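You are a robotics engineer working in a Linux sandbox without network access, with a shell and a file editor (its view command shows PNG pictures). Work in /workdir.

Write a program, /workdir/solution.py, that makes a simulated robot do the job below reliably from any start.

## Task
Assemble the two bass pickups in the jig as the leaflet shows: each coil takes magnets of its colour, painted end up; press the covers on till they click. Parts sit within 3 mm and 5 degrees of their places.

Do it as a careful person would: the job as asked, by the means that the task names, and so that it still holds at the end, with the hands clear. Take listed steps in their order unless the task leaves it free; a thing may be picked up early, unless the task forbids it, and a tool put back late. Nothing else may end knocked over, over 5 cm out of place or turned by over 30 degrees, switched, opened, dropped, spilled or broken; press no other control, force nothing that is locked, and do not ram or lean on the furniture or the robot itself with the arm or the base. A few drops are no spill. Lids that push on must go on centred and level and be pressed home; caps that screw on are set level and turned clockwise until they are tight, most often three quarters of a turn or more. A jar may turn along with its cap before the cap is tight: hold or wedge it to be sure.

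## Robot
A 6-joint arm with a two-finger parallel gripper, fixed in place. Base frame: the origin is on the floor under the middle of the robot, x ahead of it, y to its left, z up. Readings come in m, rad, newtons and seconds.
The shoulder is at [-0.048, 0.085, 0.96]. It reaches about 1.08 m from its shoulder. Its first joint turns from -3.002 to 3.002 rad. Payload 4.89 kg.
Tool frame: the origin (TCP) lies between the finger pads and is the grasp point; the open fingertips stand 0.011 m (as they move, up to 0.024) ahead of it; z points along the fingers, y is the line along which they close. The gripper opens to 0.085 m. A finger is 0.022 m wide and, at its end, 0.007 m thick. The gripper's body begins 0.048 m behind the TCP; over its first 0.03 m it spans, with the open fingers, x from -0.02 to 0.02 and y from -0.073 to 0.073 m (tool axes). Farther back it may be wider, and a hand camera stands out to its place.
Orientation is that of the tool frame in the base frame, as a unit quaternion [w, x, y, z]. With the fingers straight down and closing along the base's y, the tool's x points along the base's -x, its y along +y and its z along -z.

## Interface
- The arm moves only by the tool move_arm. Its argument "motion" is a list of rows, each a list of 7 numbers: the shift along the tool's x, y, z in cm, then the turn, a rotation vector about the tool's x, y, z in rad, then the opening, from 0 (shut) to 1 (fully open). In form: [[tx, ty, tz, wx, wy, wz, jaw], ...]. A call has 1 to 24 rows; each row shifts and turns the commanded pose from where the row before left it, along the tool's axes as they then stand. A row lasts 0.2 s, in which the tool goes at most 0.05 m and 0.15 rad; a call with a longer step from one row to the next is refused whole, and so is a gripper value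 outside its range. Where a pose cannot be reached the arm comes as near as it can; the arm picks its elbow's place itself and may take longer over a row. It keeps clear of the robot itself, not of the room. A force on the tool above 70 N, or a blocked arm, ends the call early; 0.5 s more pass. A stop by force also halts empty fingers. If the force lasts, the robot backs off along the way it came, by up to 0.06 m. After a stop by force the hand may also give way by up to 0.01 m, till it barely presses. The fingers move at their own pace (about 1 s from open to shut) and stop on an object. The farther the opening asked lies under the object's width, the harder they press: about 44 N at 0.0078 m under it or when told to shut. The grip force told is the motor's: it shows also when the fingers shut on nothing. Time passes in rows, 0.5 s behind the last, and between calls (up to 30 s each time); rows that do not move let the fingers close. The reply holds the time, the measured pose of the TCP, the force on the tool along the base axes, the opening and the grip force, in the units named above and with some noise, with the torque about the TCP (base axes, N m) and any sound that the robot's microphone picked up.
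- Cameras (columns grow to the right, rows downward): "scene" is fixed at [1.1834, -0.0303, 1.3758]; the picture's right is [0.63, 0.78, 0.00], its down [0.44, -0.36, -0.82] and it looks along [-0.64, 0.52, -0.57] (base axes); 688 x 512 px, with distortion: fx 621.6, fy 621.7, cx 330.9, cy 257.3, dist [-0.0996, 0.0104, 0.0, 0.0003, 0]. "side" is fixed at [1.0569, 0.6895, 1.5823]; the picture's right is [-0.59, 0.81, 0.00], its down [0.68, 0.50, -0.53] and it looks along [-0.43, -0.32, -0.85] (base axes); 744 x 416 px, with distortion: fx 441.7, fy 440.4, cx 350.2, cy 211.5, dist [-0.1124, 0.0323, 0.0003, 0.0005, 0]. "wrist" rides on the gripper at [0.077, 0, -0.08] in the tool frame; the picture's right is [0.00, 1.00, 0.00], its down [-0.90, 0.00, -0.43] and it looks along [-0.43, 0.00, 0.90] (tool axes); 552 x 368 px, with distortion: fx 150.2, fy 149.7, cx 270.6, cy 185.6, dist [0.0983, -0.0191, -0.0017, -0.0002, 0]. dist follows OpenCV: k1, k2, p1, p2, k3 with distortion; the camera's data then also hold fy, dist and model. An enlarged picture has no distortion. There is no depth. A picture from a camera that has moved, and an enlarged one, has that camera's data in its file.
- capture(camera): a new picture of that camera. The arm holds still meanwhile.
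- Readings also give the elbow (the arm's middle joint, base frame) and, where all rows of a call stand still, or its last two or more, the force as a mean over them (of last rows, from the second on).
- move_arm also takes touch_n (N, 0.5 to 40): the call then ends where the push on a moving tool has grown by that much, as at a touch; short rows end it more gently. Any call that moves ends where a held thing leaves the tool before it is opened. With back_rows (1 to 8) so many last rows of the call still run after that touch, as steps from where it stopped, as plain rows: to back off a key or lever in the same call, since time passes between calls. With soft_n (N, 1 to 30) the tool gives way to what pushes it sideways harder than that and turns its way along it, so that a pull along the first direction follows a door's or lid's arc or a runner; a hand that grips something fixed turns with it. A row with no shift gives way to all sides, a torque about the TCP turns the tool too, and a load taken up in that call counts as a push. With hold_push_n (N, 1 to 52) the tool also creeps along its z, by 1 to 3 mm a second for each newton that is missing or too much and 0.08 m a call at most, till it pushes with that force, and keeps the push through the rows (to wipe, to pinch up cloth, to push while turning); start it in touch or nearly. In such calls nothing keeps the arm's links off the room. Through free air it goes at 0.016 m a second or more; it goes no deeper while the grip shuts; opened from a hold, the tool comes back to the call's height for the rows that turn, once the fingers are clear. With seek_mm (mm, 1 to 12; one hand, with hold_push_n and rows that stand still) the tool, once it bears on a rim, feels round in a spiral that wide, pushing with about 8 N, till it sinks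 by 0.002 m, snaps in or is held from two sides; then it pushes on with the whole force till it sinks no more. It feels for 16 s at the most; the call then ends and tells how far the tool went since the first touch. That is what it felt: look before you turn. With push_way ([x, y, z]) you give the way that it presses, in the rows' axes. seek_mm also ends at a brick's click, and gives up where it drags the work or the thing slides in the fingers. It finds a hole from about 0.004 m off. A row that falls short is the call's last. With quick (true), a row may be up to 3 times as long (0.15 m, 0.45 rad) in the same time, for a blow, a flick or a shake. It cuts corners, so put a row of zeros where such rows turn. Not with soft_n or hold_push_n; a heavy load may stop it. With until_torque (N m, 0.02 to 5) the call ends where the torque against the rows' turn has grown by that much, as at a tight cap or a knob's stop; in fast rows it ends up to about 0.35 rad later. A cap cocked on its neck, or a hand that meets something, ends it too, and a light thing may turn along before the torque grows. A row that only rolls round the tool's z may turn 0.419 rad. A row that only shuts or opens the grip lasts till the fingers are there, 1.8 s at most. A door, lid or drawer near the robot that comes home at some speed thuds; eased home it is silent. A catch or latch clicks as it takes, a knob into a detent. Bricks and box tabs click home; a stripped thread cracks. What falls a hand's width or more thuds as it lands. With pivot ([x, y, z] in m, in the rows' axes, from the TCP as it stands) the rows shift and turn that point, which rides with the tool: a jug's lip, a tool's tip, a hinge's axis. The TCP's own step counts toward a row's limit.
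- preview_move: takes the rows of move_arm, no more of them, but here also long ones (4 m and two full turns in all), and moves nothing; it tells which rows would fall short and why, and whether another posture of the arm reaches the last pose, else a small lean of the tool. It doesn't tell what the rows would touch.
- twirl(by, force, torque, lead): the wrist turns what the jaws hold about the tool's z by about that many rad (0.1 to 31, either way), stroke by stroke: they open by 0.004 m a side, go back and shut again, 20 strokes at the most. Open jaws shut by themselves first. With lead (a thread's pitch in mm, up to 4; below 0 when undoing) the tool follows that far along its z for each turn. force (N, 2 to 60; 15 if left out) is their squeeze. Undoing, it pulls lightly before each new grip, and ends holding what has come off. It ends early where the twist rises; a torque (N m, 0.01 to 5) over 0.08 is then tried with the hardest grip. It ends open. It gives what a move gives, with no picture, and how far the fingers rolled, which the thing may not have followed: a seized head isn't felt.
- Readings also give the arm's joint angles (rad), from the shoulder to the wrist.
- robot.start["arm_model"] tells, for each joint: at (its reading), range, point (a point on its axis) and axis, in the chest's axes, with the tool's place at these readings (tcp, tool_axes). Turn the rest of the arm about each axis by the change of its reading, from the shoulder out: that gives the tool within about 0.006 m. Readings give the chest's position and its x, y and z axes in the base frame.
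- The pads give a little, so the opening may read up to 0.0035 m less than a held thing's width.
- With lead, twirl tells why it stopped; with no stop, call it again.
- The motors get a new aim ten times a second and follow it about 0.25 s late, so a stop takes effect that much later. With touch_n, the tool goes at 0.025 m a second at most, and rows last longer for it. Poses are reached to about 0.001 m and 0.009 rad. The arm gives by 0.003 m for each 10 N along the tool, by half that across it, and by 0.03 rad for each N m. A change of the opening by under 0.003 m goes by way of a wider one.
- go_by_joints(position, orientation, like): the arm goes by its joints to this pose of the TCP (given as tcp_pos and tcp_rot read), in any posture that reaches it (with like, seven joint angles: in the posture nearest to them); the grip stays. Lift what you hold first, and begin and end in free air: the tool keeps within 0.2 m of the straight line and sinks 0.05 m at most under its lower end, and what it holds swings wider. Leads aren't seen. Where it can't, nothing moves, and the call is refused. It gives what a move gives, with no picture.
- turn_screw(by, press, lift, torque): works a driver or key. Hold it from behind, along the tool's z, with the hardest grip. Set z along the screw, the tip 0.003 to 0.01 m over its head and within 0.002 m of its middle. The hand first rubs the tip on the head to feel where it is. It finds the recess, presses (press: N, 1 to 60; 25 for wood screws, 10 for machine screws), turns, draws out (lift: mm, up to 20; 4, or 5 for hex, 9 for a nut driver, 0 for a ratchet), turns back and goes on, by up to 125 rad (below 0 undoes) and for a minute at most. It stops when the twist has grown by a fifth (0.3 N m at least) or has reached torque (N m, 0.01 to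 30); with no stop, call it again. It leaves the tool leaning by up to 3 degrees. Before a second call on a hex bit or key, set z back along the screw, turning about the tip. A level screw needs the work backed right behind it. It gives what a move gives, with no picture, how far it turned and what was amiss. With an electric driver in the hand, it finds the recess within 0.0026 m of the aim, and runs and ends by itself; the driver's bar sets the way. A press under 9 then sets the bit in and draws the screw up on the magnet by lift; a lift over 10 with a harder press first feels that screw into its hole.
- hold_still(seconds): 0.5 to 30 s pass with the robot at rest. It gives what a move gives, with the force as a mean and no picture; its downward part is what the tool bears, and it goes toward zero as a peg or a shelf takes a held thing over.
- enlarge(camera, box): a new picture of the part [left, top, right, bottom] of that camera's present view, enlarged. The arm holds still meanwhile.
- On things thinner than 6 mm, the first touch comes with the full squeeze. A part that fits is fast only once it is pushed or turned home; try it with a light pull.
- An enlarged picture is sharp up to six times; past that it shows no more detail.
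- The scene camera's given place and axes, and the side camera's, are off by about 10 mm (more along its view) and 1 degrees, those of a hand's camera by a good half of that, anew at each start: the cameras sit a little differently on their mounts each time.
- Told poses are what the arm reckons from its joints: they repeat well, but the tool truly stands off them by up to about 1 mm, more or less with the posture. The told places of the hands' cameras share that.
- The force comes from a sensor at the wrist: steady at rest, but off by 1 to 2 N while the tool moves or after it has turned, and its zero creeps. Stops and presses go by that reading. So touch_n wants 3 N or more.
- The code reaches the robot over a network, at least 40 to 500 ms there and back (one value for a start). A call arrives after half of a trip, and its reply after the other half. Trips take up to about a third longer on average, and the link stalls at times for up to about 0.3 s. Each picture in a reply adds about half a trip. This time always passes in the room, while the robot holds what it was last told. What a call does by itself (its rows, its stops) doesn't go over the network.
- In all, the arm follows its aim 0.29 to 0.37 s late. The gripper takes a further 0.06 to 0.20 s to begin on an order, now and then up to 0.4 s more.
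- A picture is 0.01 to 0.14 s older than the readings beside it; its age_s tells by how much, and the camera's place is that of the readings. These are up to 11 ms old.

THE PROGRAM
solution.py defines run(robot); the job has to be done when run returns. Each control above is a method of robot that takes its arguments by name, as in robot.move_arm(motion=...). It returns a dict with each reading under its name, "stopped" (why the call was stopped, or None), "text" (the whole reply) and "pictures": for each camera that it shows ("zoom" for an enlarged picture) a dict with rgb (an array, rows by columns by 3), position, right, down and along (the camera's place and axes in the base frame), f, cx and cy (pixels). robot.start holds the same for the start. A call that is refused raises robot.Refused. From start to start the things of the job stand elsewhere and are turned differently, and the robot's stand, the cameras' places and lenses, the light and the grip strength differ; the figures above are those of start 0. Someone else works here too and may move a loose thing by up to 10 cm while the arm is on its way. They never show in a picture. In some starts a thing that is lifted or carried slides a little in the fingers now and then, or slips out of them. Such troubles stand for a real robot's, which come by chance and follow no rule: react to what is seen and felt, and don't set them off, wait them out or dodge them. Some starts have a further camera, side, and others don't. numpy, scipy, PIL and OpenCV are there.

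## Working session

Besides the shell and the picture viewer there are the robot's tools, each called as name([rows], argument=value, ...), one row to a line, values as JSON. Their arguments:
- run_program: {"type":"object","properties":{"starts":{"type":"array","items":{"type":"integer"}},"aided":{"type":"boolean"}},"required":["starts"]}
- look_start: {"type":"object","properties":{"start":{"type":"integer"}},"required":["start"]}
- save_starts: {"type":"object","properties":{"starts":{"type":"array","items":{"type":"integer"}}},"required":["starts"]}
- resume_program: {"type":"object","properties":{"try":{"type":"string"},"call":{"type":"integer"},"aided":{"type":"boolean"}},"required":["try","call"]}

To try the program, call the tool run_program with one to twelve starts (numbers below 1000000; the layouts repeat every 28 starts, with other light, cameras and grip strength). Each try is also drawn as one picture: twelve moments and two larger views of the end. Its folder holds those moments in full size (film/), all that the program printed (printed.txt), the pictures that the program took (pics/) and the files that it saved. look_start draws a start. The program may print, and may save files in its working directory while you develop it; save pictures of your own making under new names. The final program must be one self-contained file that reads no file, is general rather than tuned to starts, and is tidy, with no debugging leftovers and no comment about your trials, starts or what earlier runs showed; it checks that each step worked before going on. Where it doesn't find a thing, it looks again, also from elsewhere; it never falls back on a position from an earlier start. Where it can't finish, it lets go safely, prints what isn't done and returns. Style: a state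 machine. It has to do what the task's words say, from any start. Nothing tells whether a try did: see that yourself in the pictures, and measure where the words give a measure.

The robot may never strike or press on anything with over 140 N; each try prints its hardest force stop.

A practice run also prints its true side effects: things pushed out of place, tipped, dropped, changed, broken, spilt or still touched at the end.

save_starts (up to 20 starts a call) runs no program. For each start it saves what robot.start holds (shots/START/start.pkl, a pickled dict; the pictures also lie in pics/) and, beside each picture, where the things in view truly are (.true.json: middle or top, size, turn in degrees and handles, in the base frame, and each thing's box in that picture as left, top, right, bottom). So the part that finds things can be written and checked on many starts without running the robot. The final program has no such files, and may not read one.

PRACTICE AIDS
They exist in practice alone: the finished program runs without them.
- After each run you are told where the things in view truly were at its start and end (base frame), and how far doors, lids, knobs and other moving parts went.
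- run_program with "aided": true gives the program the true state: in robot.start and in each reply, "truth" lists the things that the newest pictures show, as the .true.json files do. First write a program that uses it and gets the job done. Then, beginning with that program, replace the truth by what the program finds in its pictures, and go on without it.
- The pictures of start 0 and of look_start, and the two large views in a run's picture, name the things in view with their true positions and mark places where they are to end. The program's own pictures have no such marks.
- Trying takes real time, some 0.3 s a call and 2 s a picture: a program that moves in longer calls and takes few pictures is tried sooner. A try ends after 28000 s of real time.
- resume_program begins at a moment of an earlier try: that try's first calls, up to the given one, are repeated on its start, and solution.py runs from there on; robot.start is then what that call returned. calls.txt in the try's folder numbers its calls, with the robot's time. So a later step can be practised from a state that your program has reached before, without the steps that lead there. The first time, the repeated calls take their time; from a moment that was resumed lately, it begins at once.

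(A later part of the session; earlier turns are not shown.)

View /tmp/m.png

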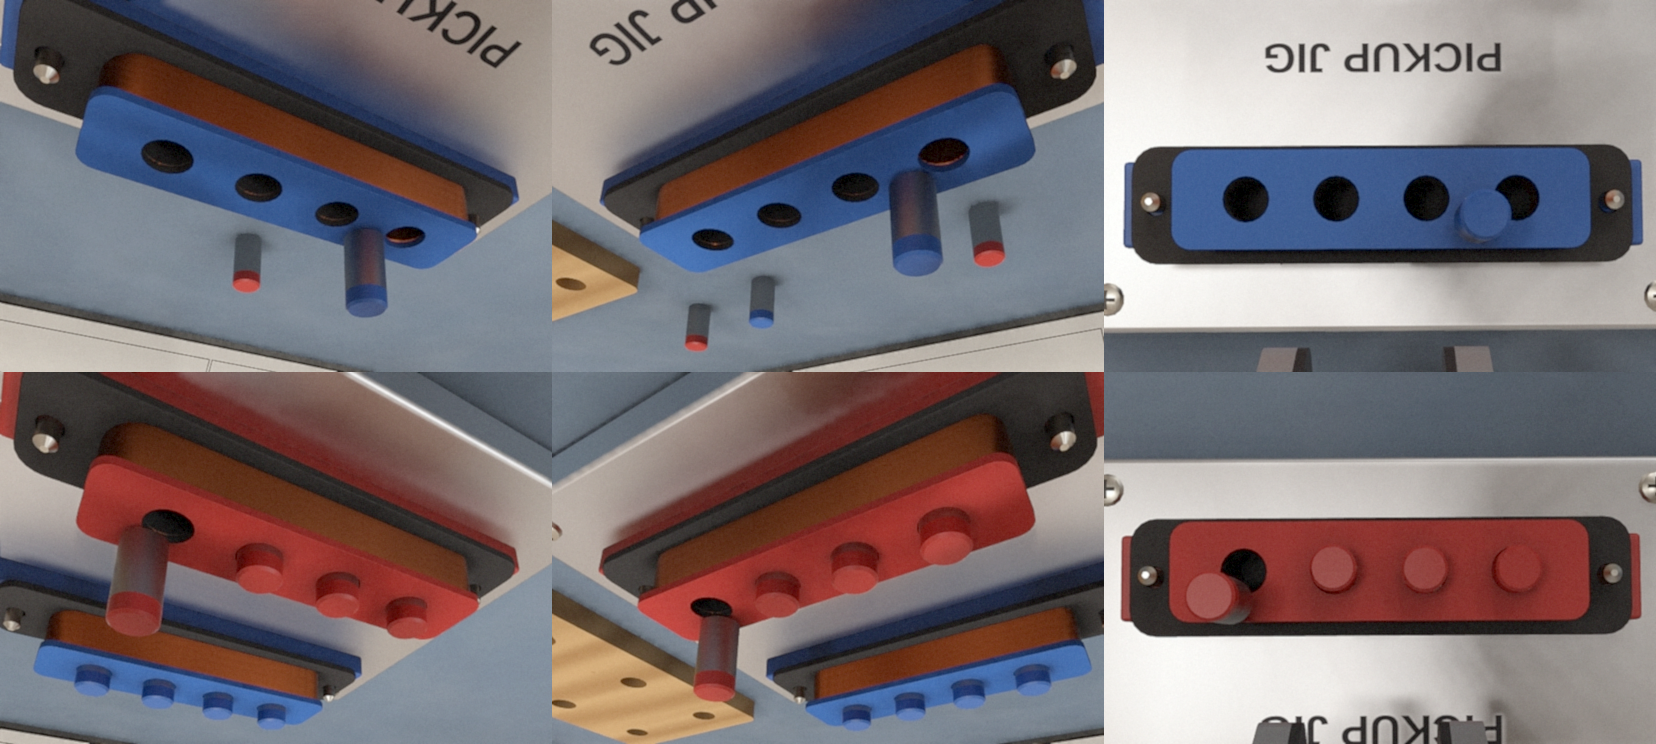

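```bash
cd /workdir && wc -l src/*.py && cat src/30_find.py
```

```text
  197 src/10_geometry.py
  283 src/20_fit.py
  374 src/30_find.py
  188 src/40_arm.py
  216 src/50_plan.py
  416 src/60_job.py
 1674 total
# ---------------------------------------------------------------- finding the loose parts

SURE = 0.85


@dataclass(eq=False)
class Part:
    """A part of the kit; support tells how much of its outline the pictures bear out."""
    kind: str
    colour: str
    pose: np.ndarray
    support: float = 1.0

    @property
    def name(self):
        return f"{self.colour} {self.kind}"

    @property
    def middle(self):
        return placed(self.pose, (0, 0, HEIGHT[self.kind] / 2))

    @property
    def points(self):
        return placed(self.pose, bulk(self.kind))

    @property
    def attitude(self):
        return ATTITUDES[round(tilt(self.pose) / (np.pi / 2))]

    @property
    def shape(self):
        """The contours to look for; of a standing magnet, whose foot may be in a hole, only the cap."""
        shape = contours(self.kind, self.colour)
        return shape[:1] if self.kind == "magnet" and tilt(self.pose) < 0.1 else shape

    def gaps(self, points):
        """Distance from each of the points to the part."""
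        local = placed(inverse(self.pose), np.atleast_2d(points)) - (0, 0, HEIGHT[self.kind] / 2)
        if self.kind == "magnet":
            local = np.c_[np.hypot(local[:, 0], local[:, 1]), np.zeros(len(local)), local[:, 2]]
        beyond = np.abs(local) - np.array([LENGTH[self.kind], WIDTH[self.kind], HEIGHT[self.kind]]) / 2
        return np.linalg.norm(np.maximum(beyond, 0), axis=1) + np.minimum(beyond.max(1), 0)

    def touches(self, other):
        sections = [bulk(self.kind) * (share, 1, 1) for share in np.linspace(0, 1, 6)]
        return other.gaps(placed(self.pose, np.vstack(sections))).min() < 4

    def rests_on(self, other):
        return self.touches(other) and self.middle[2] > other.points[:, 2].max()

    def shows_in(self, view):
        found = fit(self.shape, self.pose, [view], (0.3, 0.3, 0.3, 0, 0, 0), (0.7, 0.5))
        log("  shows", found.support)
        return found.support > 0.45


def likeliest(parts):
    return max(filter(None, parts), key=lambda part: part.support, default=None)


def grid(centre, radius, cell, z):
    span = np.arange(-radius, radius + cell / 2, cell)
    x, y = np.meshgrid(centre[0] + span, centre[1] + span)
    return np.stack([x, y, np.full_like(x, z)], -1)


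def votes(views, masks, points):
    """For each point: in how many views it falls on the mask, and how many views show it."""
    hits, seen = np.zeros((2,) + points.shape[:-1], np.float32)
    for view, marked in zip(views, masks):
        pixels = view.project(points)
        shown = view.shows(pixels)
        hits += sample(marked.astype(np.float32), pixels) * shown
        seen += shown
    return hits, seen


def find_rectangles(views, tone, size, centre, radius, z):
    """Poses of level rectangles of this tone and size at height z, the likeliest first."""
    cell = 2.0
    points = grid(centre, radius + size[0] / 2, cell, z)
    hits, seen = votes(views, [mask(view, tone) for view in views], points)
    share = hits / np.maximum(seen, 1)
    window = grid((0, 0), cell * (np.hypot(*size) // (2 * cell) + 5), cell, 0)
    yaws = np.arange(36) * np.pi / 36
    scores = []
    for yaw in yaws:
        beyond = (np.abs(placed(turn(z=-yaw), window)[..., :2]) - np.array(size) / 2).max(-1)
        inner, border = beyond < 0, (beyond > 1) & (beyond < 8)
        scores.append(cv2.filter2D(share, -1, inner / inner.sum() - border / border.sum(),
                                   borderType=cv2.BORDER_CONSTANT))
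    best, way = np.max(scores, 0), np.argmax(scores, 0)
    while best.max() > 0.3:
        peak = np.unravel_index(best.argmax(), best.shape)
        yield level_pose(points[peak], yaws[way[peak]])
        cv2.circle(best, (int(peak[1]), int(peak[0])), int(size[0] / 3 / cell), 0, cv2.FILLED)


RACK_SIZE, RACK_HEIGHT = (160.0, 80.0), 9.0


class Terrain:
    """Heights of whatever stands round the jig, apart from the given parts.

    Space is free where some view sees the table through it.
    """
    CELL, RADIUS = 5.0, 420.0

    def __init__(self, views, jig, parts):
        self.jig, self.table = jig, jig[2, 3] - SEAT_HEIGHT
        self.points = grid(jig[:2, 3], self.RADIUS, self.CELL, self.table)
        boards = [(jig @ shift(z=-SEAT_HEIGHT), PLATE_SIZE, PLATE_HEIGHT)]
        boards += [(jig @ shift(0, y, -SEAT_HEIGHT), SEAT_SIZE, SEAT_HEIGHT) for y in SEAT_Y.values()]
        for rack in islice(find_rectangles(views, "brown", RACK_SIZE, jig[:2, 3], 260, self.table + RACK_HEIGHT), 1):
            boards.append((rack @ shift(z=-RACK_HEIGHT), RACK_SIZE, RACK_HEIGHT))
        known = [part.points for part in parts]
        known += [placed(pose, slab(size[0] + 4, size[1] + 4, 1, 0, height)) for pose, size, height in boards]
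        clear = []
        for view in views:
            marked = cv2.morphologyEx(mask(view, "table").astype(np.uint8), cv2.MORPH_OPEN, np.ones((4, 4)))
            for points in known:
                cv2.fillConvexPoly(marked, view.hull(points), 1)
            clear.append(cv2.morphologyEx(marked, cv2.MORPH_CLOSE, np.ones((9, 9))))
        self.height = np.zeros(self.points.shape[:2])
        for level in np.arange(2.0, 140, 8):
            hits, seen = votes(views, clear, self.points + level * UP)
            stands_on_something = self.height > level - 5
            self.height[(hits < 0.5) & (stands_on_something | ((seen > 1) & (level < 70)))] = level + 4
        levels = [height * (np.abs(placed(inverse(pose), self.points)[..., :2]) * 2 < size).all(-1)
                  for pose, size, height in boards]
        self.boards = np.max(levels, 0)
        self.jig_core = ndimage.minimum_filter(np.max(levels[:3], 0), 3)
        self.height = np.maximum(self.height, self.boards)
        ground = ndimage.binary_opening(votes(views, clear, self.points)[0] > 0.5, iterations=2)
        self.bare = ndimage.binary_opening(ground & (self.height == 0), iterations=2)
        self.near_ground = ndimage.distance_transform_edt(~ground) * self.CELL < 23
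        self.extend_past_table()

    def extend_past_table(self):
        """Beyond what is seen of the table, takes things to be no higher than just within it."""
        if self.bare.any():
            corners = cv2.convexHull(cv2.findNonZero(self.bare.astype(np.uint8)))
            top = cv2.fillConvexPoly(np.zeros(self.bare.shape, np.uint8), corners, 1)
            beyond = ~ndimage.binary_erosion(top, iterations=5)
            nearest = ndimage.distance_transform_edt(beyond, return_distances=False, return_indices=True)
            self.height = np.minimum(self.height, self.height[tuple(nearest)])

    def cells(self, points):
        """Rows and columns of the map below these points."""
        cells = ((points[..., :2] - self.points[0, 0, :2]) / self.CELL).round().astype(int)
        cells = np.clip(cells, 0, len(self.height) - 1)
        return cells[..., 1], cells[..., 0]

    def under(self, points):
        """The terrain's height over the table below each point."""
        return self.height[self.cells(points)]

    def on_open_ground(self, point):
        """False for a spot off the table or within something large, such as a drawing on the leaflet."""
        return self.near_ground[self.cells(point)]


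@dataclass
class Search:
    """Looks for parts round a centre; known are those already accounted for, doubted the past mistakes."""
    views: list
    terrain: Terrain
    centre: np.ndarray
    radius: float
    known: tuple = ()
    doubted: tuple = ()
    least_support: float = 0.55

    def fitted_to(self, guess):
        """The part moved from a guessed pose on to the edges in the nearest views."""
        views = [view for view in self.views if view.shows(view.project(guess.middle))]
        views = sorted(views, key=lambda view: np.linalg.norm(view.camera[:3, 3] - guess.middle))[:5]
        if len(views) < 2:
            return None
        if guess.kind != "magnet":
            slack, reaches = (5, 5, 5, 0.15, 0.1, 0.1), (6, 4, 2)
        else:
            slack, reaches = (3, 3, 3, *np.array([0.2, 0.1, 0]) * np.sin(tilt(guess.pose))), (3, 1.5)
        rough = fit([contour for contour in guess.shape if not contour.hole], guess.pose, views, slack, reaches)
        found = fit(guess.shape, rough.pose, views, slack, (reaches[-1], 1, 0.5))
        on_other_side = guess.kind != "magnet" and found.pose[2, 1] < -0.5
        return Part(guess.kind, guess.colour, found.pose @ turn(z=np.pi * on_other_side), found.support)

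    def share_in_own_colours(self, part):
        """How much of a coil or cover has, in the views, the colours that it should have."""
        tones = (part.colour, "dark", "brown") if part.kind == "coil" else (part.colour,)
        masks = [np.any([mask(view, tone) for tone in tones], 0) for view in self.views]
        hits, seen = votes(self.views, masks, placed(part.pose, box(range(-38, 39, 19), (-8, 8), (3, 12)))[None])
        return hits.sum() / max(seen.sum(), 1)

    def oddness(self, part):
        """What speaks against a pose: wrong colours, sunk into things, afloat, aslant by itself, or a past mistake."""
        terrain, points = self.terrain, part.points
        heights, board = points[:, 2] - terrain.table, terrain.boards[terrain.cells(around(points, 4))].max()
        odd = 0.5 * np.mean(~terrain.on_open_ground(points))
        if part.kind != "magnet":
            odd += 0.7 * max(0.85 - self.share_in_own_colours(part), 0)
        odd += 0.04 * max((terrain.jig_core[terrain.cells(points)] - heights).max() - 4, 0)
        odd += sum(1.0 if (other.kind == "magnet") == (part.kind == "magnet") else 0.2
                   for other in self.known if other.gaps(part.middle)[0] < -1)
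        alone = not any(part.touches(other) for other in self.known)
        odd += 0.04 * max(heights.min() - board - 3, 0) * alone
        odd += (0.6 if alone and not board else 0.15) * max(abs(wrapped(tilt(part.pose), np.pi / 2)) - 0.1, 0)
        return odd + 0.1 * sum((other.name, other.attitude) == (part.name, part.attitude)
                               and other.gaps(part.middle)[0] < 0 for other in self.doubted)

    def best(self, kind, colour, poses):
        """The best fit from these guessed poses, or None."""
        best = None
        for part in filter(None, (self.fitted_to(Part(kind, colour, pose)) for pose in poses)):
            part.support -= self.oddness(part)
            if part.support > (self.least_support if best is None else best.support):
                best = part
            if part.support > SURE:
                break
        return best

    def rectangles(self, tone, size, height):
        tops = find_rectangles(self.views, tone, size, self.centre, self.radius, self.terrain.table + height)
        corners = slab(*size, 4, 0, 0)
        return islice((top for top in tops if self.terrain.on_open_ground(placed(top, corners)).mean() > 0.5), 5)

    def flat_guesses(self, kind, colour):
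        """Poses that a coil or cover may have which lies on the table, its holes up."""
        for top in self.rectangles(colour, (90, TOP_WIDTH[kind]), HEIGHT[kind]):
            yield top @ shift(z=-HEIGHT[kind])

    def tumbled_guesses(self, kind, colour):
        """Poses that a coil or cover may have after a fall: turned over, or lying on something."""
        if kind == "coil":
            faces = ((colour, (88, 22), (0, 1, -1, 2, -2)), ("dark", (114, 22), (4, 3, -3, 2, -2)),
                     ("brown", (88, 12), (2, -2, 1, -1, 3, -3)))
        else:
            faces = ((colour, (94, 22), (0, 4, 2, -2, 1, -1, 3, -3)),)
        for height in (HEIGHT[kind], 24, 34, 44, 54):
            for tone, size, eighths in faces:
                for top in self.rectangles(tone, size, height):
                    if all(np.linalg.norm(other.middle[:2] - top[:2, 3]) > 12 or other.middle[2] < top[2, 3] - 15
                           for other in self.known):
                        for pose in (resting(kind, turn(x=k * np.pi / 4)) for k in eighths):
                            yield top @ shift(z=-min(placed(pose, bulk(kind))[:, 2].max(), height)) @ pose

    def painted(self, view, colour, margin):
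        """Where a view has to show this colour because of the known parts, and where because of the seat."""
        seat = placed(self.terrain.jig, JIG[COLOURS.index(colour)].points)
        on_parts, on_seat = np.zeros((2,) + view.hidden.shape, np.uint8)
        for part in (part for part in self.known if part.colour == colour):
            cv2.fillConvexPoly(on_parts, view.hull(around(placed(part.pose, part.shape[0].points), margin)), 1)
        return on_parts > 0, cv2.fillConvexPoly(on_seat, view.hull(around(seat, margin)), 1) > 0

    def caps(self, colour):
        """Places at which several views agree on a patch of paint as small as a magnet's end."""
        views, table, spots = self.views, self.terrain.table, []
        for view in views:
            paint = mask(view, colour) & ~np.any(self.painted(view, colour, 1.2), 0)
            patches = [cv2.minAreaRect(blob.astype(np.float32)) for blob in blobs(paint, 6)]
            spots.append(np.array([middle for middle, size, _ in patches
                                   if 3 < max(size) / view.scale(view.on_plane(middle, table + 20)[0]) < 22]))
        caps = []
        for view, own in zip(views, spots):
            for spot in own:
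                ray = np.linspace(view.on_plane(spot, table)[0], view.on_plane(spot, table + 60)[0], 61)
                gaps = [np.linalg.norm(other.project(ray)[:, None] - theirs, axis=2).min(1) / other.scale(ray[15])
                        for other, theirs in zip(views, spots) if len(theirs)]
                agreement = np.maximum(1 - (np.array(gaps) / 3.5) ** 2, 0).sum(0)
                cap = ray[agreement.argmax()]
                if agreement.max() > 1.4 and np.linalg.norm(cap[:2] - self.centre[:2]) < self.radius:
                    caps.append((agreement.max(), cap))
        kept = []
        for _, cap in sorted(caps, key=lambda pair: -pair[0]):
            if all(np.linalg.norm((cap - other) * (1, 1, 0.3)) > 7 for other in kept):
                kept.append(cap)
        return filter(self.terrain.on_open_ground, kept)

    def magnet_guesses(self, cap):
        """Poses that a magnet may have whose painted end is seen here."""
        table, body = self.terrain.table, contours("magnet", "any")[1]
        views = [view for view in self.views if view.shows(view.project(cap))]

        def edges(pose):
            marks = [find_edges(view, pose, body, 2 * view.scale(cap)) for view in views]
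            return sum((np.abs(m.misses(pose)) < 1.2 * m.view.scale(cap)).sum() for m in marks)

        if cap[2] > table + 9:
            yield shift(*cap) @ shift(z=-17)
        raised = shift(*cap[:2], max(cap[2], table + MAGNET_RADIUS))
        for angle, count in ((np.pi / 2, 3), (0.75, 2), (2.4, 2)):
            poses = [raised @ turn(z=yaw) @ turn(y=angle) @ shift(z=-17) for yaw in np.arange(24) * np.pi / 12]
            yield from sorted(poses, key=edges, reverse=True)[:count]
        yield shift(*cap) @ turn(y=np.pi) @ shift(z=-17)

    def guesses_on_coil(self, coil):
        """Poses of a lying magnet whose bare body would hide the coil's paint just where that is missing."""
        evidence = []
        for view in self.views:
            paint, (due, on_seat) = mask(view, coil.colour), self.painted(view, coil.colour, 0)
            for_body = np.where(paint, -1, due & (view.rgb.max(-1) > 25)).astype(np.float32)
            for_cap = np.where(paint, ~due & ~on_seat, -1).astype(np.float32)
            for image, levels in ((for_body, (0.7, 5, 10, 14.2)), (0.4 * for_cap, (15.8, 18.3))):
                evidence.append((view, image, np.vstack([ring(r, z, count=6) for r in (2, 4.3) for z in levels])))
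        middles = placed(coil.pose, box(range(-44, 45, 2), range(-10, 11, 2), (HEIGHT["coil"] + MAGNET_RADIUS,)))
        scored = []
        for yaw, angle in product(np.arange(24) * np.pi / 12, (np.pi / 2, 1.15, 0.7)):
            pose = turn(z=yaw) @ turn(y=angle) @ shift(z=-HEIGHT["magnet"] / 2)
            scores = sum(sample(image, view.project(middles[:, None] + placed(pose, probes))).mean(1)
                         for view, image, probes in evidence)
            scored.append((scores.max(), shift(*middles[scores.argmax()]) @ pose))
        return [pose for _, pose in sorted(scored, key=lambda pair: -pair[0])[:8]]

    def magnets(self, colour):
        found = []
        for cap in self.caps(colour):
            magnet = replace(self, known=(*self.known, *found)).best("magnet", colour, self.magnet_guesses(cap))
            if magnet is not None:
                found.append(magnet)
        return found


def find_kit(views, jig, wanted, fitted, doubted):
    """The loose parts of the wanted kinds and colours, and the terrain round them."""
    search = Search(views, Terrain(views, jig, fitted), jig[:3, 3], 400, tuple(fitted), tuple(doubted))
    flat = {(kind, colour): search.best(kind, colour, search.flat_guesses(kind, colour))
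            for kind, colour in wanted if kind != "magnet"}
    search.known += tuple(part for part in flat.values() if part is not None and part.support > SURE - 0.1)
    for sort, part in flat.items():
        if part not in search.known:
            found = likeliest([part, search.best(*sort, search.tumbled_guesses(*sort))])
            search.known += () if found is None else (found,)
    for colour in (colour for kind, colour in wanted if kind == "magnet"):
        search.known += tuple(search.magnets(colour))
    return list(search.known[len(fitted):]), Terrain(views, jig, search.known)


def find_again(views, part, terrain, others):
    """The part as all these views show it near its last known pose, or None."""
    for view in views:
        for other in others:
            if other.gaps(np.linspace(part.middle, view.camera[:3, 3], 30)).argmin() in range(1, 20):
                view.hide(other.points)
    search = Search(views, terrain, part.middle, 20, tuple(others))
    if part.kind == "magnet":
        found = [search.best(part.kind, part.colour, [part.pose]), *search.magnets(part.colour)]
    else:
        rolled = [part.pose @ hinged((0, 0, HEIGHT[part.kind] / 2), turn(x=k * np.pi / 6)) for k in range(12)]
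        guesses = (pose @ shift(x) for x in (0, 10, -10, 20, -20) for pose in rolled)
        found = [search.best(part.kind, part.colour, guesses)]
    log("  again", [(p.attitude, round(p.support, 2)) for p in found if p])
    seen = likeliest(found)
    if seen is None or np.linalg.norm(seen.middle - part.middle) > 14:
        return None
    return seen if all(seen.shows_in(view) for view in views) else None


def find_on_coil(views, coil, terrain, fitted, doubted):
    """A magnet of the coil's own colour that rests on top of it, or None."""
    search = Search(views, terrain, coil.middle, 55, tuple(fitted), tuple(doubted), least_support=0.45)
    found = [search.best("magnet", coil.colour, search.guesses_on_coil(coil)), *search.magnets(coil.colour)]
    log("  on coil", [(p.middle, round(p.support, 2), round(np.degrees(tilt(p.pose)))) for p in found if p])
    return likeliest(magnet for magnet in filter(None, found) if magnet.rests_on(coil))


def find_in_hand(view, part, expected):
    """Fits a held part, which may have slid or turned between the pads."""
    shape = contours(part.kind, part.colour)
    if part.kind == "magnet":
        return fit(shape, expected, [view], (1, 0.1, 1, 0.003, 0.05, 0), (3, 2, 1, 0.5))
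    return fit(shape, expected, [view], (3, 0.5, 3, 0.02, 0.1, 0.02), (5, 3, 2, 1, 0.5))
```

```bash
cd /workdir && cat /tmp/t.py; cat build.sh final.sh; cat dev/ed.py
```

```text
exec(open('/workdir/dev/lib.py').read())
ims=[]
_b=Search.fitted_to
def ft(self,g):
    p=_b(self,g)
    if p and p.support>.35: print('   ',p.middle,round(p.support,2),round(self.oddness(p),2),round(np.degrees(tilt(p.pose))))
    return p
Search.fitted_to=ft
for run,n,call in (('026_start19',2,118),('026_start19',9,775)):
    d=load2('runs/'+run); ks=sorted(d['V']); jig=d['jig']; st=leaflet_steps()
    A=[d['V'][k] for k in ks if k<=call]; V=A[-3:]
    fitted=[Part(s.kind,s.colour,jig@s.place) for s in st[:n]]; coil=fitted[n>=6]; T=Terrain(A[-9:-3],jig,fitted)
    print(list(Search(V,T,coil.middle,55,tuple(fitted)).caps(coil.colour)))
    find_on_coil(V,coil,T,fitted,[])
    ims+=[bgr(v) for v in V]
cv2.imwrite('/tmp/m.png',mont(ims,3))
cat src/[0-9]*.py dev/tail.py > solution.py; cd /tmp && python -c "import ast;ast.parse(open(\"/workdir/solution.py\").read())"
cat src/[0-9]*.py | grep -v -E '^\s*(if .*: )?(log|show)\(' > solution.py; cd /tmp && python -c "import ast;ast.parse(open('/workdir/solution.py').read())"
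def sub(f,a,b,n=1):
    p='/workdir/src/'+f; s=open(p).read()
    assert s.count(a)>=1,('missing',f,a[:60])
    assert n!=1 or s.count(a)==1,('many',f,a[:60])
    open(p,'w').write(s.replace(a,b))
def between(f,a,z,b):
    p='/workdir/src/'+f; s=open(p).read()
    i=s.index(a); j=s.index(z,i+1) if z else len(s)
    open(p,'w').write(s[:i]+b+s[j:])
G,F,D,A,P,J='10_geometry.py','20_fit.py','30_find.py','40_arm.py','50_plan.py','60_job.py'
```

```bash
cd /workdir && cat src/60_job.py
```

```text
# ---------------------------------------------------------------- the job

@dataclass(eq=False)
class Step:
    """One part to be fitted; place is its pose in the jig."""
    kind: str
    colour: str
    seat: str
    place: np.ndarray
    done: bool = False
    tries: int = 0


def leaflet_steps():
    steps = [Step("coil", seat, seat, shift(0, SEAT_Y[seat], 0)) for seat in COLOURS]
    steps += [Step("magnet", seat, seat, shift(x, SEAT_Y[seat], 2)) for seat in COLOURS for x in HOLES_X]
    return steps + [Step("cover", COVER_OF[seat], seat, shift(0, SEAT_Y[seat], 3)) for seat in COLOURS]


def shows_in_place(view, step, place):
    """Whether a view from above shows the step's part at its place."""
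    def share_in_coil_colour(points):
        return (strength(sample(view.rgb, view.project(placed(place, points))[None]), step.seat) > 0.1).mean()

    if step.kind == "magnet":
        return share_in_coil_colour(np.vstack([ring(radius, z) for radius in (1, 2, 3) for z in (15.5, 19)])) > 0.9
    if step.kind == "cover" and share_in_coil_colour(box(range(-40, 41, 4), (-8, 8), (HEIGHT["cover"],))) > 0.3:
        return False
    outlines = [contour for contour in contours(step.kind, step.colour) if not contour.hole]
    found = fit(outlines, place, [view], (3, 3, 1, 0.02, 0.02, 0.05), (3, 1.5, 0.7))
    error = difference(place, found.pose)
    log("  review", step.colour, step.kind, error[:3], found.support)
    return found.support > 0.5 and np.linalg.norm(error[:2]) < 1.8 and abs(error[5]) < 0.03


# Heading and lean of the tool, and where the jig or coil then lies in the tool frame.
CALIBRATION_VIEWS = ((0.5, 0.0, (45, 0, 190)), (-1.2, -0.4, (40, 0, 90)), (-0.3, -0.35, (35, 0, 90)),
                     (0.0, 0.0, (50, 70, 110)), (0.0, 0.0, (20, 0, 75)), (0.0, 0.0, (50, -70, 110)),
                     (0.0, 0.4, (50, 0, 110)), (1.5, -0.3, (35, -45, 100)), (3.1, 0.0, (20, 0, 75)),
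                     (2.9, 0.4, (40, 0, 80)), (1.6, 0.0, (50, 80, 150)), (1.6, 0.0, (50, -80, 150)))
COIL_VIEWS = ((2.1, -0.7, (42, 0, 36)), (1.05, -0.7, (42, 0, 36)), (1.57, 0.5, (15, 0, 70)))
# Spots to look at, from the jig, and the tool's heading; the second lot is for a part that is missing.
SURVEY_SPOTS = ((170, 60, 1.57), (170, -130, 1.57), (10, -130, 1.57),
                (-150, -130, 1.57), (-150, 60, 1.57), (10, 60, 1.57))
SEARCH_SPOTS = ((-120, 110, 0.3), (-280, 110, 0.3), (-280, -200, 0.3), (-60, -220, 0.3), (120, -220, 0.3),
                (300, -150, 0.3), (300, 110, 0.3), (120, 110, 0.3), (60, -40, 0.3))
# How high over its place a part first meets the pins, the hole's rim or the coil.
ENTRY = {"coil": PIN_HEIGHT, "magnet": 13.5, "cover": 12.5}
CARRY_HEIGHT = 50.0
SQUEEZE = 8.5
MOST_TRIES = 30


class Job:
    """The state machine: each state is a method that returns the next one, or None at the end."""

    def __init__(self, robot):
        self.robot = robot
        self.arm = Arm(robot)
        self.steps = leaflet_steps()
        self.step = self.steps[0]
        self.jig = self.terrain = None
        self.calibrated = False
        self.views = []
        self.loose = []
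        self.doubted = []
        self.blocked = []
        self.part = self.plan = self.held = self.failed = None

    def run(self):
        state = self.locate_jig
        while state is not None:
            if self.step.tries > MOST_TRIES + 3 * self.holding and state in (self.choose, self.recover):
                state = self.finish
            try:
                state = state()
            except (Trouble, self.robot.Refused) as trouble:
                print(f"{state.__name__}: {trouble}")
                self.step.tries += 1
                self.failed, state = state, self.recover

    # -------- helpers

    @property
    def table(self):
        return self.jig[2, 3] - SEAT_HEIGHT

    @property
    def place(self):
        return self.jig @ self.step.place

    @property
    def holding(self):
        return self.held is not None and self.arm.width > self.plan.grip.width - SQUEEZE / 2

    def fitted(self):
        return [Part(step.kind, step.colour, self.jig @ step.place) for step in self.steps if step.done]

    def others(self, part):
        return [other for other in self.loose if other is not part] + self.fitted()

    def planner(self, part):
        return Planner(self.arm, self.terrain, part, self.others(part))

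    def candidates(self):
        return [part for part in self.loose if (part.kind, part.colour) == (self.step.kind, self.step.colour)]

    def travel(self, goal, wary=False):
        """Up, across above everything low, and down to the goal; a leaning hand is raised upright on the way."""
        arm = self.arm
        load = hand_points(round(arm.opening))
        if self.held is not None:
            load = np.vstack([load, placed(self.held, bulk(self.part.kind))])

        def too_low(pose):
            wrist = arm.reach.wrist_points(pose)[:, 2].min()
            return max(self.table + CARRY_HEIGHT - min(placed(pose, load)[:, 2].min(), wrist + 20), 0)

        stations = [arm.aim] + [tool_pose(pose[:3, 3], heading(pose)) for pose in (arm.aim, goal)
                                if tilt(pose) < np.pi - 0.3 and np.linalg.norm(difference(arm.aim, goal)[3:]) > 0.3]
        stations = [arm.within_reach(shift(z=too_low(pose)) @ pose) for pose in stations + [goal]]
        rise = max(too_low(pose) for start, end in zip(stations, stations[1:]) for pose in arm.way(start, end, 45))
        manner = {"pace": 5, "touch_n": 8} if wary else {"pace": 45 if self.held is None else 25}
        arm.go(*(arm.within_reach(shift(z=rise) @ pose) for pose in stations), goal, rest=2, **manner)

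    def look_for_parts(self, spots):
        """Adds views of these spots to those of the survey, and finds the loose parts in them all."""
        for x, y, yaw in spots:
            spot = self.jig @ level_pose((x, y, -SEAT_HEIGHT), yaw)
            self.travel(self.arm.within_reach(spot @ FINGERS_DOWN @ shift(-52, 0, -200)))
            self.views.append(self.arm.picture(placed(spot, box((-135, 135), (-190, 190), (0,)))))
        wanted = sorted({(step.kind, step.colour) for step in self.steps if not step.done})
        self.loose, self.terrain = find_kit(self.views, self.jig, wanted, self.fitted(), self.doubted)
        log("survey", len(self.views), "; ".join(f"{p.name} {p.middle.round().astype(int)} {p.support:.2f} {np.degrees(tilt(p.pose)):.0f}" for p in self.loose))

    def plan_grasp(self, part, steadiness=1.0):
        return self.planner(part).grasp(self.blocked, 50 + 3 * self.step.tries, steadiness)

    def tool_for_place(self):
        return Planner(self.arm, self.terrain, self.part, []).fitting(self.place, self.held, self.arm.width)

    def let_go(self):
        self.arm.grip(self.plan.grip.width + 6)
        self.held = None

    # -------- states

    def locate_jig(self):
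        """Finds the jig roughly, in any camera; after a miss, from another pose of the arm."""
        arm = self.arm
        if self.step.tries:
            swing = (0.7, 0.1, 1.3)[self.step.tries % 3]
            arm.go(tool_pose(arm.reach.shoulder + (550 * np.cos(swing), 550 * np.sin(swing), 150), swing), rest=2)
        for camera in self.robot.start["pictures"]:
            picture = self.robot.capture(camera=camera)["pictures"][camera]
            found = find_jig(View(picture, white_balance(picture)))
            if found is not None:
                self.jig = level_pose(found.pose[:3, 3], heading(found.pose))
                return self.calibrate
        raise Trouble("no camera shows the jig")

    def calibrate(self):
        """Looks at the jig from all round, which tells its pose and how the hand's camera sits."""
        arm = self.arm
        sightings = []
        for yaw, lean, offset in CALIBRATION_VIEWS:
            pose = arm.within_reach(tool_pose(self.jig[:3, 3], yaw, lean) @ inverse(shift(*offset)))
            arm.go(shift(z=max(pose[2, 3] - arm.aim[2, 3], 0)) @ arm.aim, pose, rest=2)
            if arm.gains is None:
                arm.picture(self.jig[:3, 3] + ring(200, 0))
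            sighting = find_jig(arm.picture(self.jig[:3, 3] + ring(86 if sightings else 125, 0)))
            if sighting is not None:
                sightings.append(sighting)
                self.jig = sighting.pose
            elif not sightings:
                raise Trouble("the jig is not under the hand")
        arm.mount, self.jig, scatter = calibrate(arm.mount, sightings)
        log("cal", len(sightings), self.jig[:3, 3], heading(self.jig) * 1000, scatter, arm.mount[:3, 3])
        if len(sightings) < 7 or scatter > 0.7:
            raise Trouble("the views of the jig are too few or disagree")
        self.calibrated = True
        return self.survey

    def survey(self):
        """Finds the loose parts and what stands round them."""
        self.arm.opening = 20.0
        self.views = []
        self.look_for_parts(SURVEY_SPOTS)
        return self.search_coil if self.step.kind == "magnet" else self.search_further

    def search_coil(self):
        """Looks flat across the step's coil, against whose paint a fallen magnet hardly shows from above."""
        coil = Part("coil", self.step.seat, self.jig @ shift(y=SEAT_Y[self.step.seat]))
        top = coil.pose @ shift(z=HEIGHT["coil"] + 8)
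        views = []
        for yaw, lean, offset in COIL_VIEWS:
            self.travel(self.arm.within_reach(top @ tool_pose((0, 0, 0), yaw, lean) @ inverse(shift(*offset))))
            views.append(self.arm.picture(placed(top, box((-50, 50), (-20, 20), (-10, 14)))))
        self.part = find_on_coil(views, coil, self.terrain, self.fitted(), self.doubted)
        if self.part is None:
            return self.search_further
        self.loose = [part for part in self.loose if not part.touches(self.part)] + [self.part]
        self.plan = self.plan_grasp(self.part)
        log("PRINT search_coil", len(views), self.plan and (self.part.middle, self.part.attitude, round(self.part.support, 2), round(self.plan.cost), self.plan.grip.only_shifts))
        return self.search_further if self.plan is None else self.grasp

    def search_further(self):
        """Looks again, from elsewhere, if a part is missing."""
        sure = sum(part.support > SURE - 0.15 for part in self.loose)
        if sure < sum(not step.done for step in self.steps) or not self.candidates():
            self.look_for_parts(SEARCH_SPOTS)
        if not self.candidates():
            self.step.tries += MOST_TRIES // 3
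            raise Trouble(f"no loose {self.step.colour} {self.step.kind} is in sight")
        return self.choose

    def choose(self):
        """Takes the leaflet's next step and the part for it that is easiest to get."""
        if all(step.done for step in self.steps):
            return self.finish
        self.step = next(step for step in self.steps if not step.done)
        self.step.tries += 1
        if not self.candidates():
            return self.survey
        options = [(self.plan_grasp(part), part) for part in self.candidates()]
        options = [(plan, part) for plan, part in options if plan is not None]
        if not options:
            raise Trouble(f"no {self.step.colour} {self.step.kind} is within reach")
        self.plan, self.part = min(options, key=lambda pair: pair[0].cost + 100 * (tilt(pair[1].pose) - pair[1].support))
        log("choose", self.part.name, self.part.middle, "cost", self.plan.cost, "yaw", heading(self.plan.tool), "lean", np.degrees(np.arcsin(self.plan.tool[2, :2])), self.part.attitude, self.plan.grip.only_shifts, self.plan.opening)
        return self.examine

    def examine(self):
        """Measures the part from close by and from two sides, the last time right over the grasp."""
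        arm, part = self.arm, self.part
        arm.opening = self.plan.opening
        views = []
        for pose in (self.planner(part).side_view(self.plan), self.plan.over(HOVER)):
            self.travel(arm.within_reach(pose), wary=self.plan.cost > 50 or part.support < SURE)
            views.append(arm.picture(around(part.points, 14)))
        seen = find_again(views, part, self.terrain, self.others(part))
        if seen is None:
            self.doubted.append(part)
            self.blocked.append(self.plan.tool)
            raise Trouble(f"the {part.name} is not where it was")
        log("examine", seen.middle - part.middle, "foot", seen.points[:, 2].min() - self.table, "tilt", tilt(seen.pose), seen.support)
        part.pose = level_pose(seen.pose[:3, 3], heading(seen.pose)) if tilt(seen.pose) < 0.04 else seen.pose
        self.plan = self.plan_grasp(part, steadiness=20)
        if self.plan is None:
            raise Trouble(f"the {part.name} is out of reach")
        return self.grasp

    def grasp(self):
        """Lowers the fingers round the part, feeling for anything in their way, and shuts them."""
        arm, part, plan = self.arm, self.part, self.plan
        arm.opening = plan.opening
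        if np.linalg.norm(difference(arm.aim, plan.tool)[3:]) > 0.3:
            self.travel(plan.over(HOVER))
        arm.go(plan.over(HOVER), plan.over(20))
        self.blocked.append(plan.tool)
        if arm.feel(plan.over(-3 * plan.grip.from_ground), 5, pace=4):
            short = arm.pose[2, 3] - plan.tool[2, 3]
            log(" touched early", short)
            if short > (3 if plan.grip.from_ground else 5.5):
                raise Trouble("the fingers met something on their way down")
            arm.move(shift(z=0.9) @ arm.aim)
        arm.grip(plan.grip.width - SQUEEZE)
        if arm.width < plan.grip.width - 3:
            self.doubted.append(part)
        if abs(arm.width - plan.grip.width) > 3:
            raise Trouble(f"the fingers did not close on the {part.name}")
        self.blocked.clear()
        # The pads centre the part and turn it square to them; other misses stay.
        self.held = motion(difference(arm.pose, plan.tool) * (1, 0, 1, 0, 1, 0)) @ plan.grip.held
        log("grasp", arm.width, arm.reading["grip_force"], arm.force, "held", self.held[:3, 3])
        if part.attitude == "upright" and not plan.grip.only_shifts:
            return self.carry
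        arm.go(arm.aim @ shift(z=-8), pace=4)
        return self.set_down

    def carry(self):
        """Brings the part over its place and sees how it now sits in the fingers."""
        arm, part = self.arm, self.part
        self.travel(shift(z=ENTRY[part.kind] + 14) @ self.tool_for_place())
        pose = arm.pose @ self.held
        view = arm.picture(around(placed(pose, bulk(part.kind)), 10))
        found = find_in_hand(view, part, pose)
        seen = inverse(arm.pose) @ found.pose
        log(" inhand", seen[:3, 3] - self.held[:3, 3], self.held[:3, :3] @ difference(self.held, seen)[3:] * 57.3, found.support, arm.width)
        show(view, found)
        if not self.holding or found.support < 0.5:
            raise Trouble(f"the {part.name} is not seen in the fingers")
        slide = difference(self.held, seen)
        if part.kind != "magnet" or np.linalg.norm(slide[:3]) > 1.2 or np.linalg.norm(slide[3:]) > 0.03:
            self.held = seen
        if np.linalg.norm(slide[:3]) > 1.2 or np.linalg.norm(slide[3:]) > 0.02: log("SLIDE", part.name, slide * [1, 1, 1, 57.3, 57.3, 57.3], found.support)
        return self.insert

    def insert(self):
        """Lowers the part into place; where it catches, pushes and then feels round for the way in."""
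        arm, kind = self.arm, self.part.kind
        tool = self.tool_for_place()
        ends = placed(self.held, [(side * LENGTH[kind] / 2, 0, 0) for side in (-1, 1)])
        home = 0.0
        if kind == "magnet":
            fingertips = placed(tool, hand_points(round(arm.width)))[:, 2].min()
            home = np.clip(self.place[2, 3] + ENTRY[kind] + 2 - fingertips, 2, ENTRY[kind] - 4)

        def height():
            return arm.pose[2, 3] - tool[2, 3] - home

        arm.heard = ""
        arm.settle(shift(z=ENTRY[kind] + 2.5) @ tool, ends)
        log(" settled", (placed(arm.pose, ends) - placed(tool, ends)).mean(0), arm.force)
        arm.feel(shift(z=home - 0.5) @ tool, 6, pace=1.5)
        log(" down", bool(arm.reading["stopped"]), (placed(arm.pose, ends) - placed(tool, ends)).mean(0), height())
        if kind != "magnet" or height() > 1.5:
            arm.push(10)
            log(" push", height(), arm.force)
        if height() > 2 and "snap" not in arm.heard:
            arm.push(14, seek_mm=3)
            log(" SEEK", height(), (placed(arm.pose, ends) - placed(tool, ends)).mean(0), arm.force)
        if height() > (4 if kind == "cover" else 2) and "snap" not in arm.heard:
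            raise Trouble(f"the {self.part.name} does not go in")
        self.let_go()
        self.loose.remove(self.part)
        return self.press

    def press(self):
        """Presses the part home with the fingertips; the height at which they stop tells whether it is."""
        arm, kind = self.arm, self.step.kind
        top = self.place @ shift(z=HEIGHT[kind])
        opening = 13.0 if kind == "cover" else 0.5
        yaw = np.pi * round((heading(arm.aim) - heading(top)) / np.pi)
        goal = top @ tool_pose(UP * tip_depth(opening), yaw)
        self.travel(shift(z=11) @ goal)
        arm.grip(opening)
        if not arm.feel(shift(z=-3) @ goal, 4, pace=2):
            raise Trouble(f"the {self.step.colour} {kind} is not under the fingers")
        log(" touch", arm.pose[2, 3] - goal[2, 3])
        for force in (20, 35, 48) if kind == "cover" else (8,):
            arm.push(force)
            if "snap" in arm.heard:
                break
        proud = arm.pose[2, 3] - goal[2, 3]
        log(" pressed", force, proud, arm.heard)
        arm.move(shift(z=11) @ goal)
        if abs(proud) > 1.8:
            raise Trouble(f"the {self.step.colour} {kind} is {proud:.1f} mm off its height")
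        self.step.done = True
        return self.review

    def review(self):
        """Checks by eye, if in doubt from a second side, which parts are in place."""
        due = [step for step in self.steps if step.kind == self.step.kind and not step.done]
        capped = [step.seat for step in self.steps if step.kind == "cover" and (step.done or step is self.step)]
        expected = [step for step in self.steps if step.done and (step.kind == "cover" or step.seat not in capped)]
        lost, fallen_in = expected, due
        for yaw in (np.pi / 2, 0):
            self.travel(self.arm.within_reach(self.jig @ tool_pose(UP * 90, yaw) @ shift(x=-60)))
            view = self.arm.picture(placed(self.jig, box((-70, 70), (-60, 60), (0, 20))))
            lost = [step for step in lost if not shows_in_place(view, step, self.jig @ step.place)]
            fallen_in = [step for step in fallen_in if shows_in_place(view, step, self.jig @ step.place)]
            if not lost and not fallen_in:
                break
            log(" REVIEW doubts", [(s.colour, s.kind) for s in lost], len(fallen_in))
        for step in lost:
            step.done = False
        if lost:
            raise Trouble(f"a {lost[0].colour} {lost[0].kind} is not seen in its place")
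        if fallen_in and self.failed != self.press:
            self.step = fallen_in[0]
            return self.press
        return self.choose

    def set_down(self):
        """Puts the held part on a free spot of the table, if possible nearer to upright, to be taken anew."""
        arm, part, grip = self.arm, self.part, self.plan.grip
        tool = self.planner(part).set_down(grip, self.held)
        self.travel(shift(z=12) @ tool)
        arm.feel(shift(z=-6) @ tool, 3.5, pace=1.5)
        log("set down", part.name, part.attitude, (tool @ self.held)[:3, 3], arm.pose[2, 3] - tool[2, 3], "yaw", heading(tool), "lean", np.degrees(np.arcsin(tool[2, :2])))
        self.let_go()
        arm.go(arm.aim @ shift(z=-16), pace=4)
        self.loose = []
        return self.choose

    def recover(self):
        """Frees the hand after a setback and forgets where the loose parts were."""
        arm = self.arm
        if not self.calibrated:
            return self.locate_jig
        arm.send([arm.row()] * 3)
        if self.holding:
            return self.set_down
        self.held = None
        arm.grip(min(arm.width + 5, FULL_OPENING))
        self.loose = []
        return self.review

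    def finish(self):
        """Lets go of anything still held, takes the hand clear and tells what is left to do."""
        arm = self.arm
        try:
            if self.holding:
                arm.feel(shift(z=self.table - arm.aim[2, 3]) @ arm.aim, 4, pace=4)
                self.let_go()
            arm.move(arm.within_reach(shift(z=100) @ arm.aim))
        except (Trouble, self.robot.Refused) as trouble:
            print(f"finish: {trouble}")
        left = [f"{step.colour} {step.kind}" for step in self.steps if not step.done]
        print("Not fitted: " + ", ".join(left) if left else "Both pickups are assembled.")


def run(robot):
    Job(robot).run()
```

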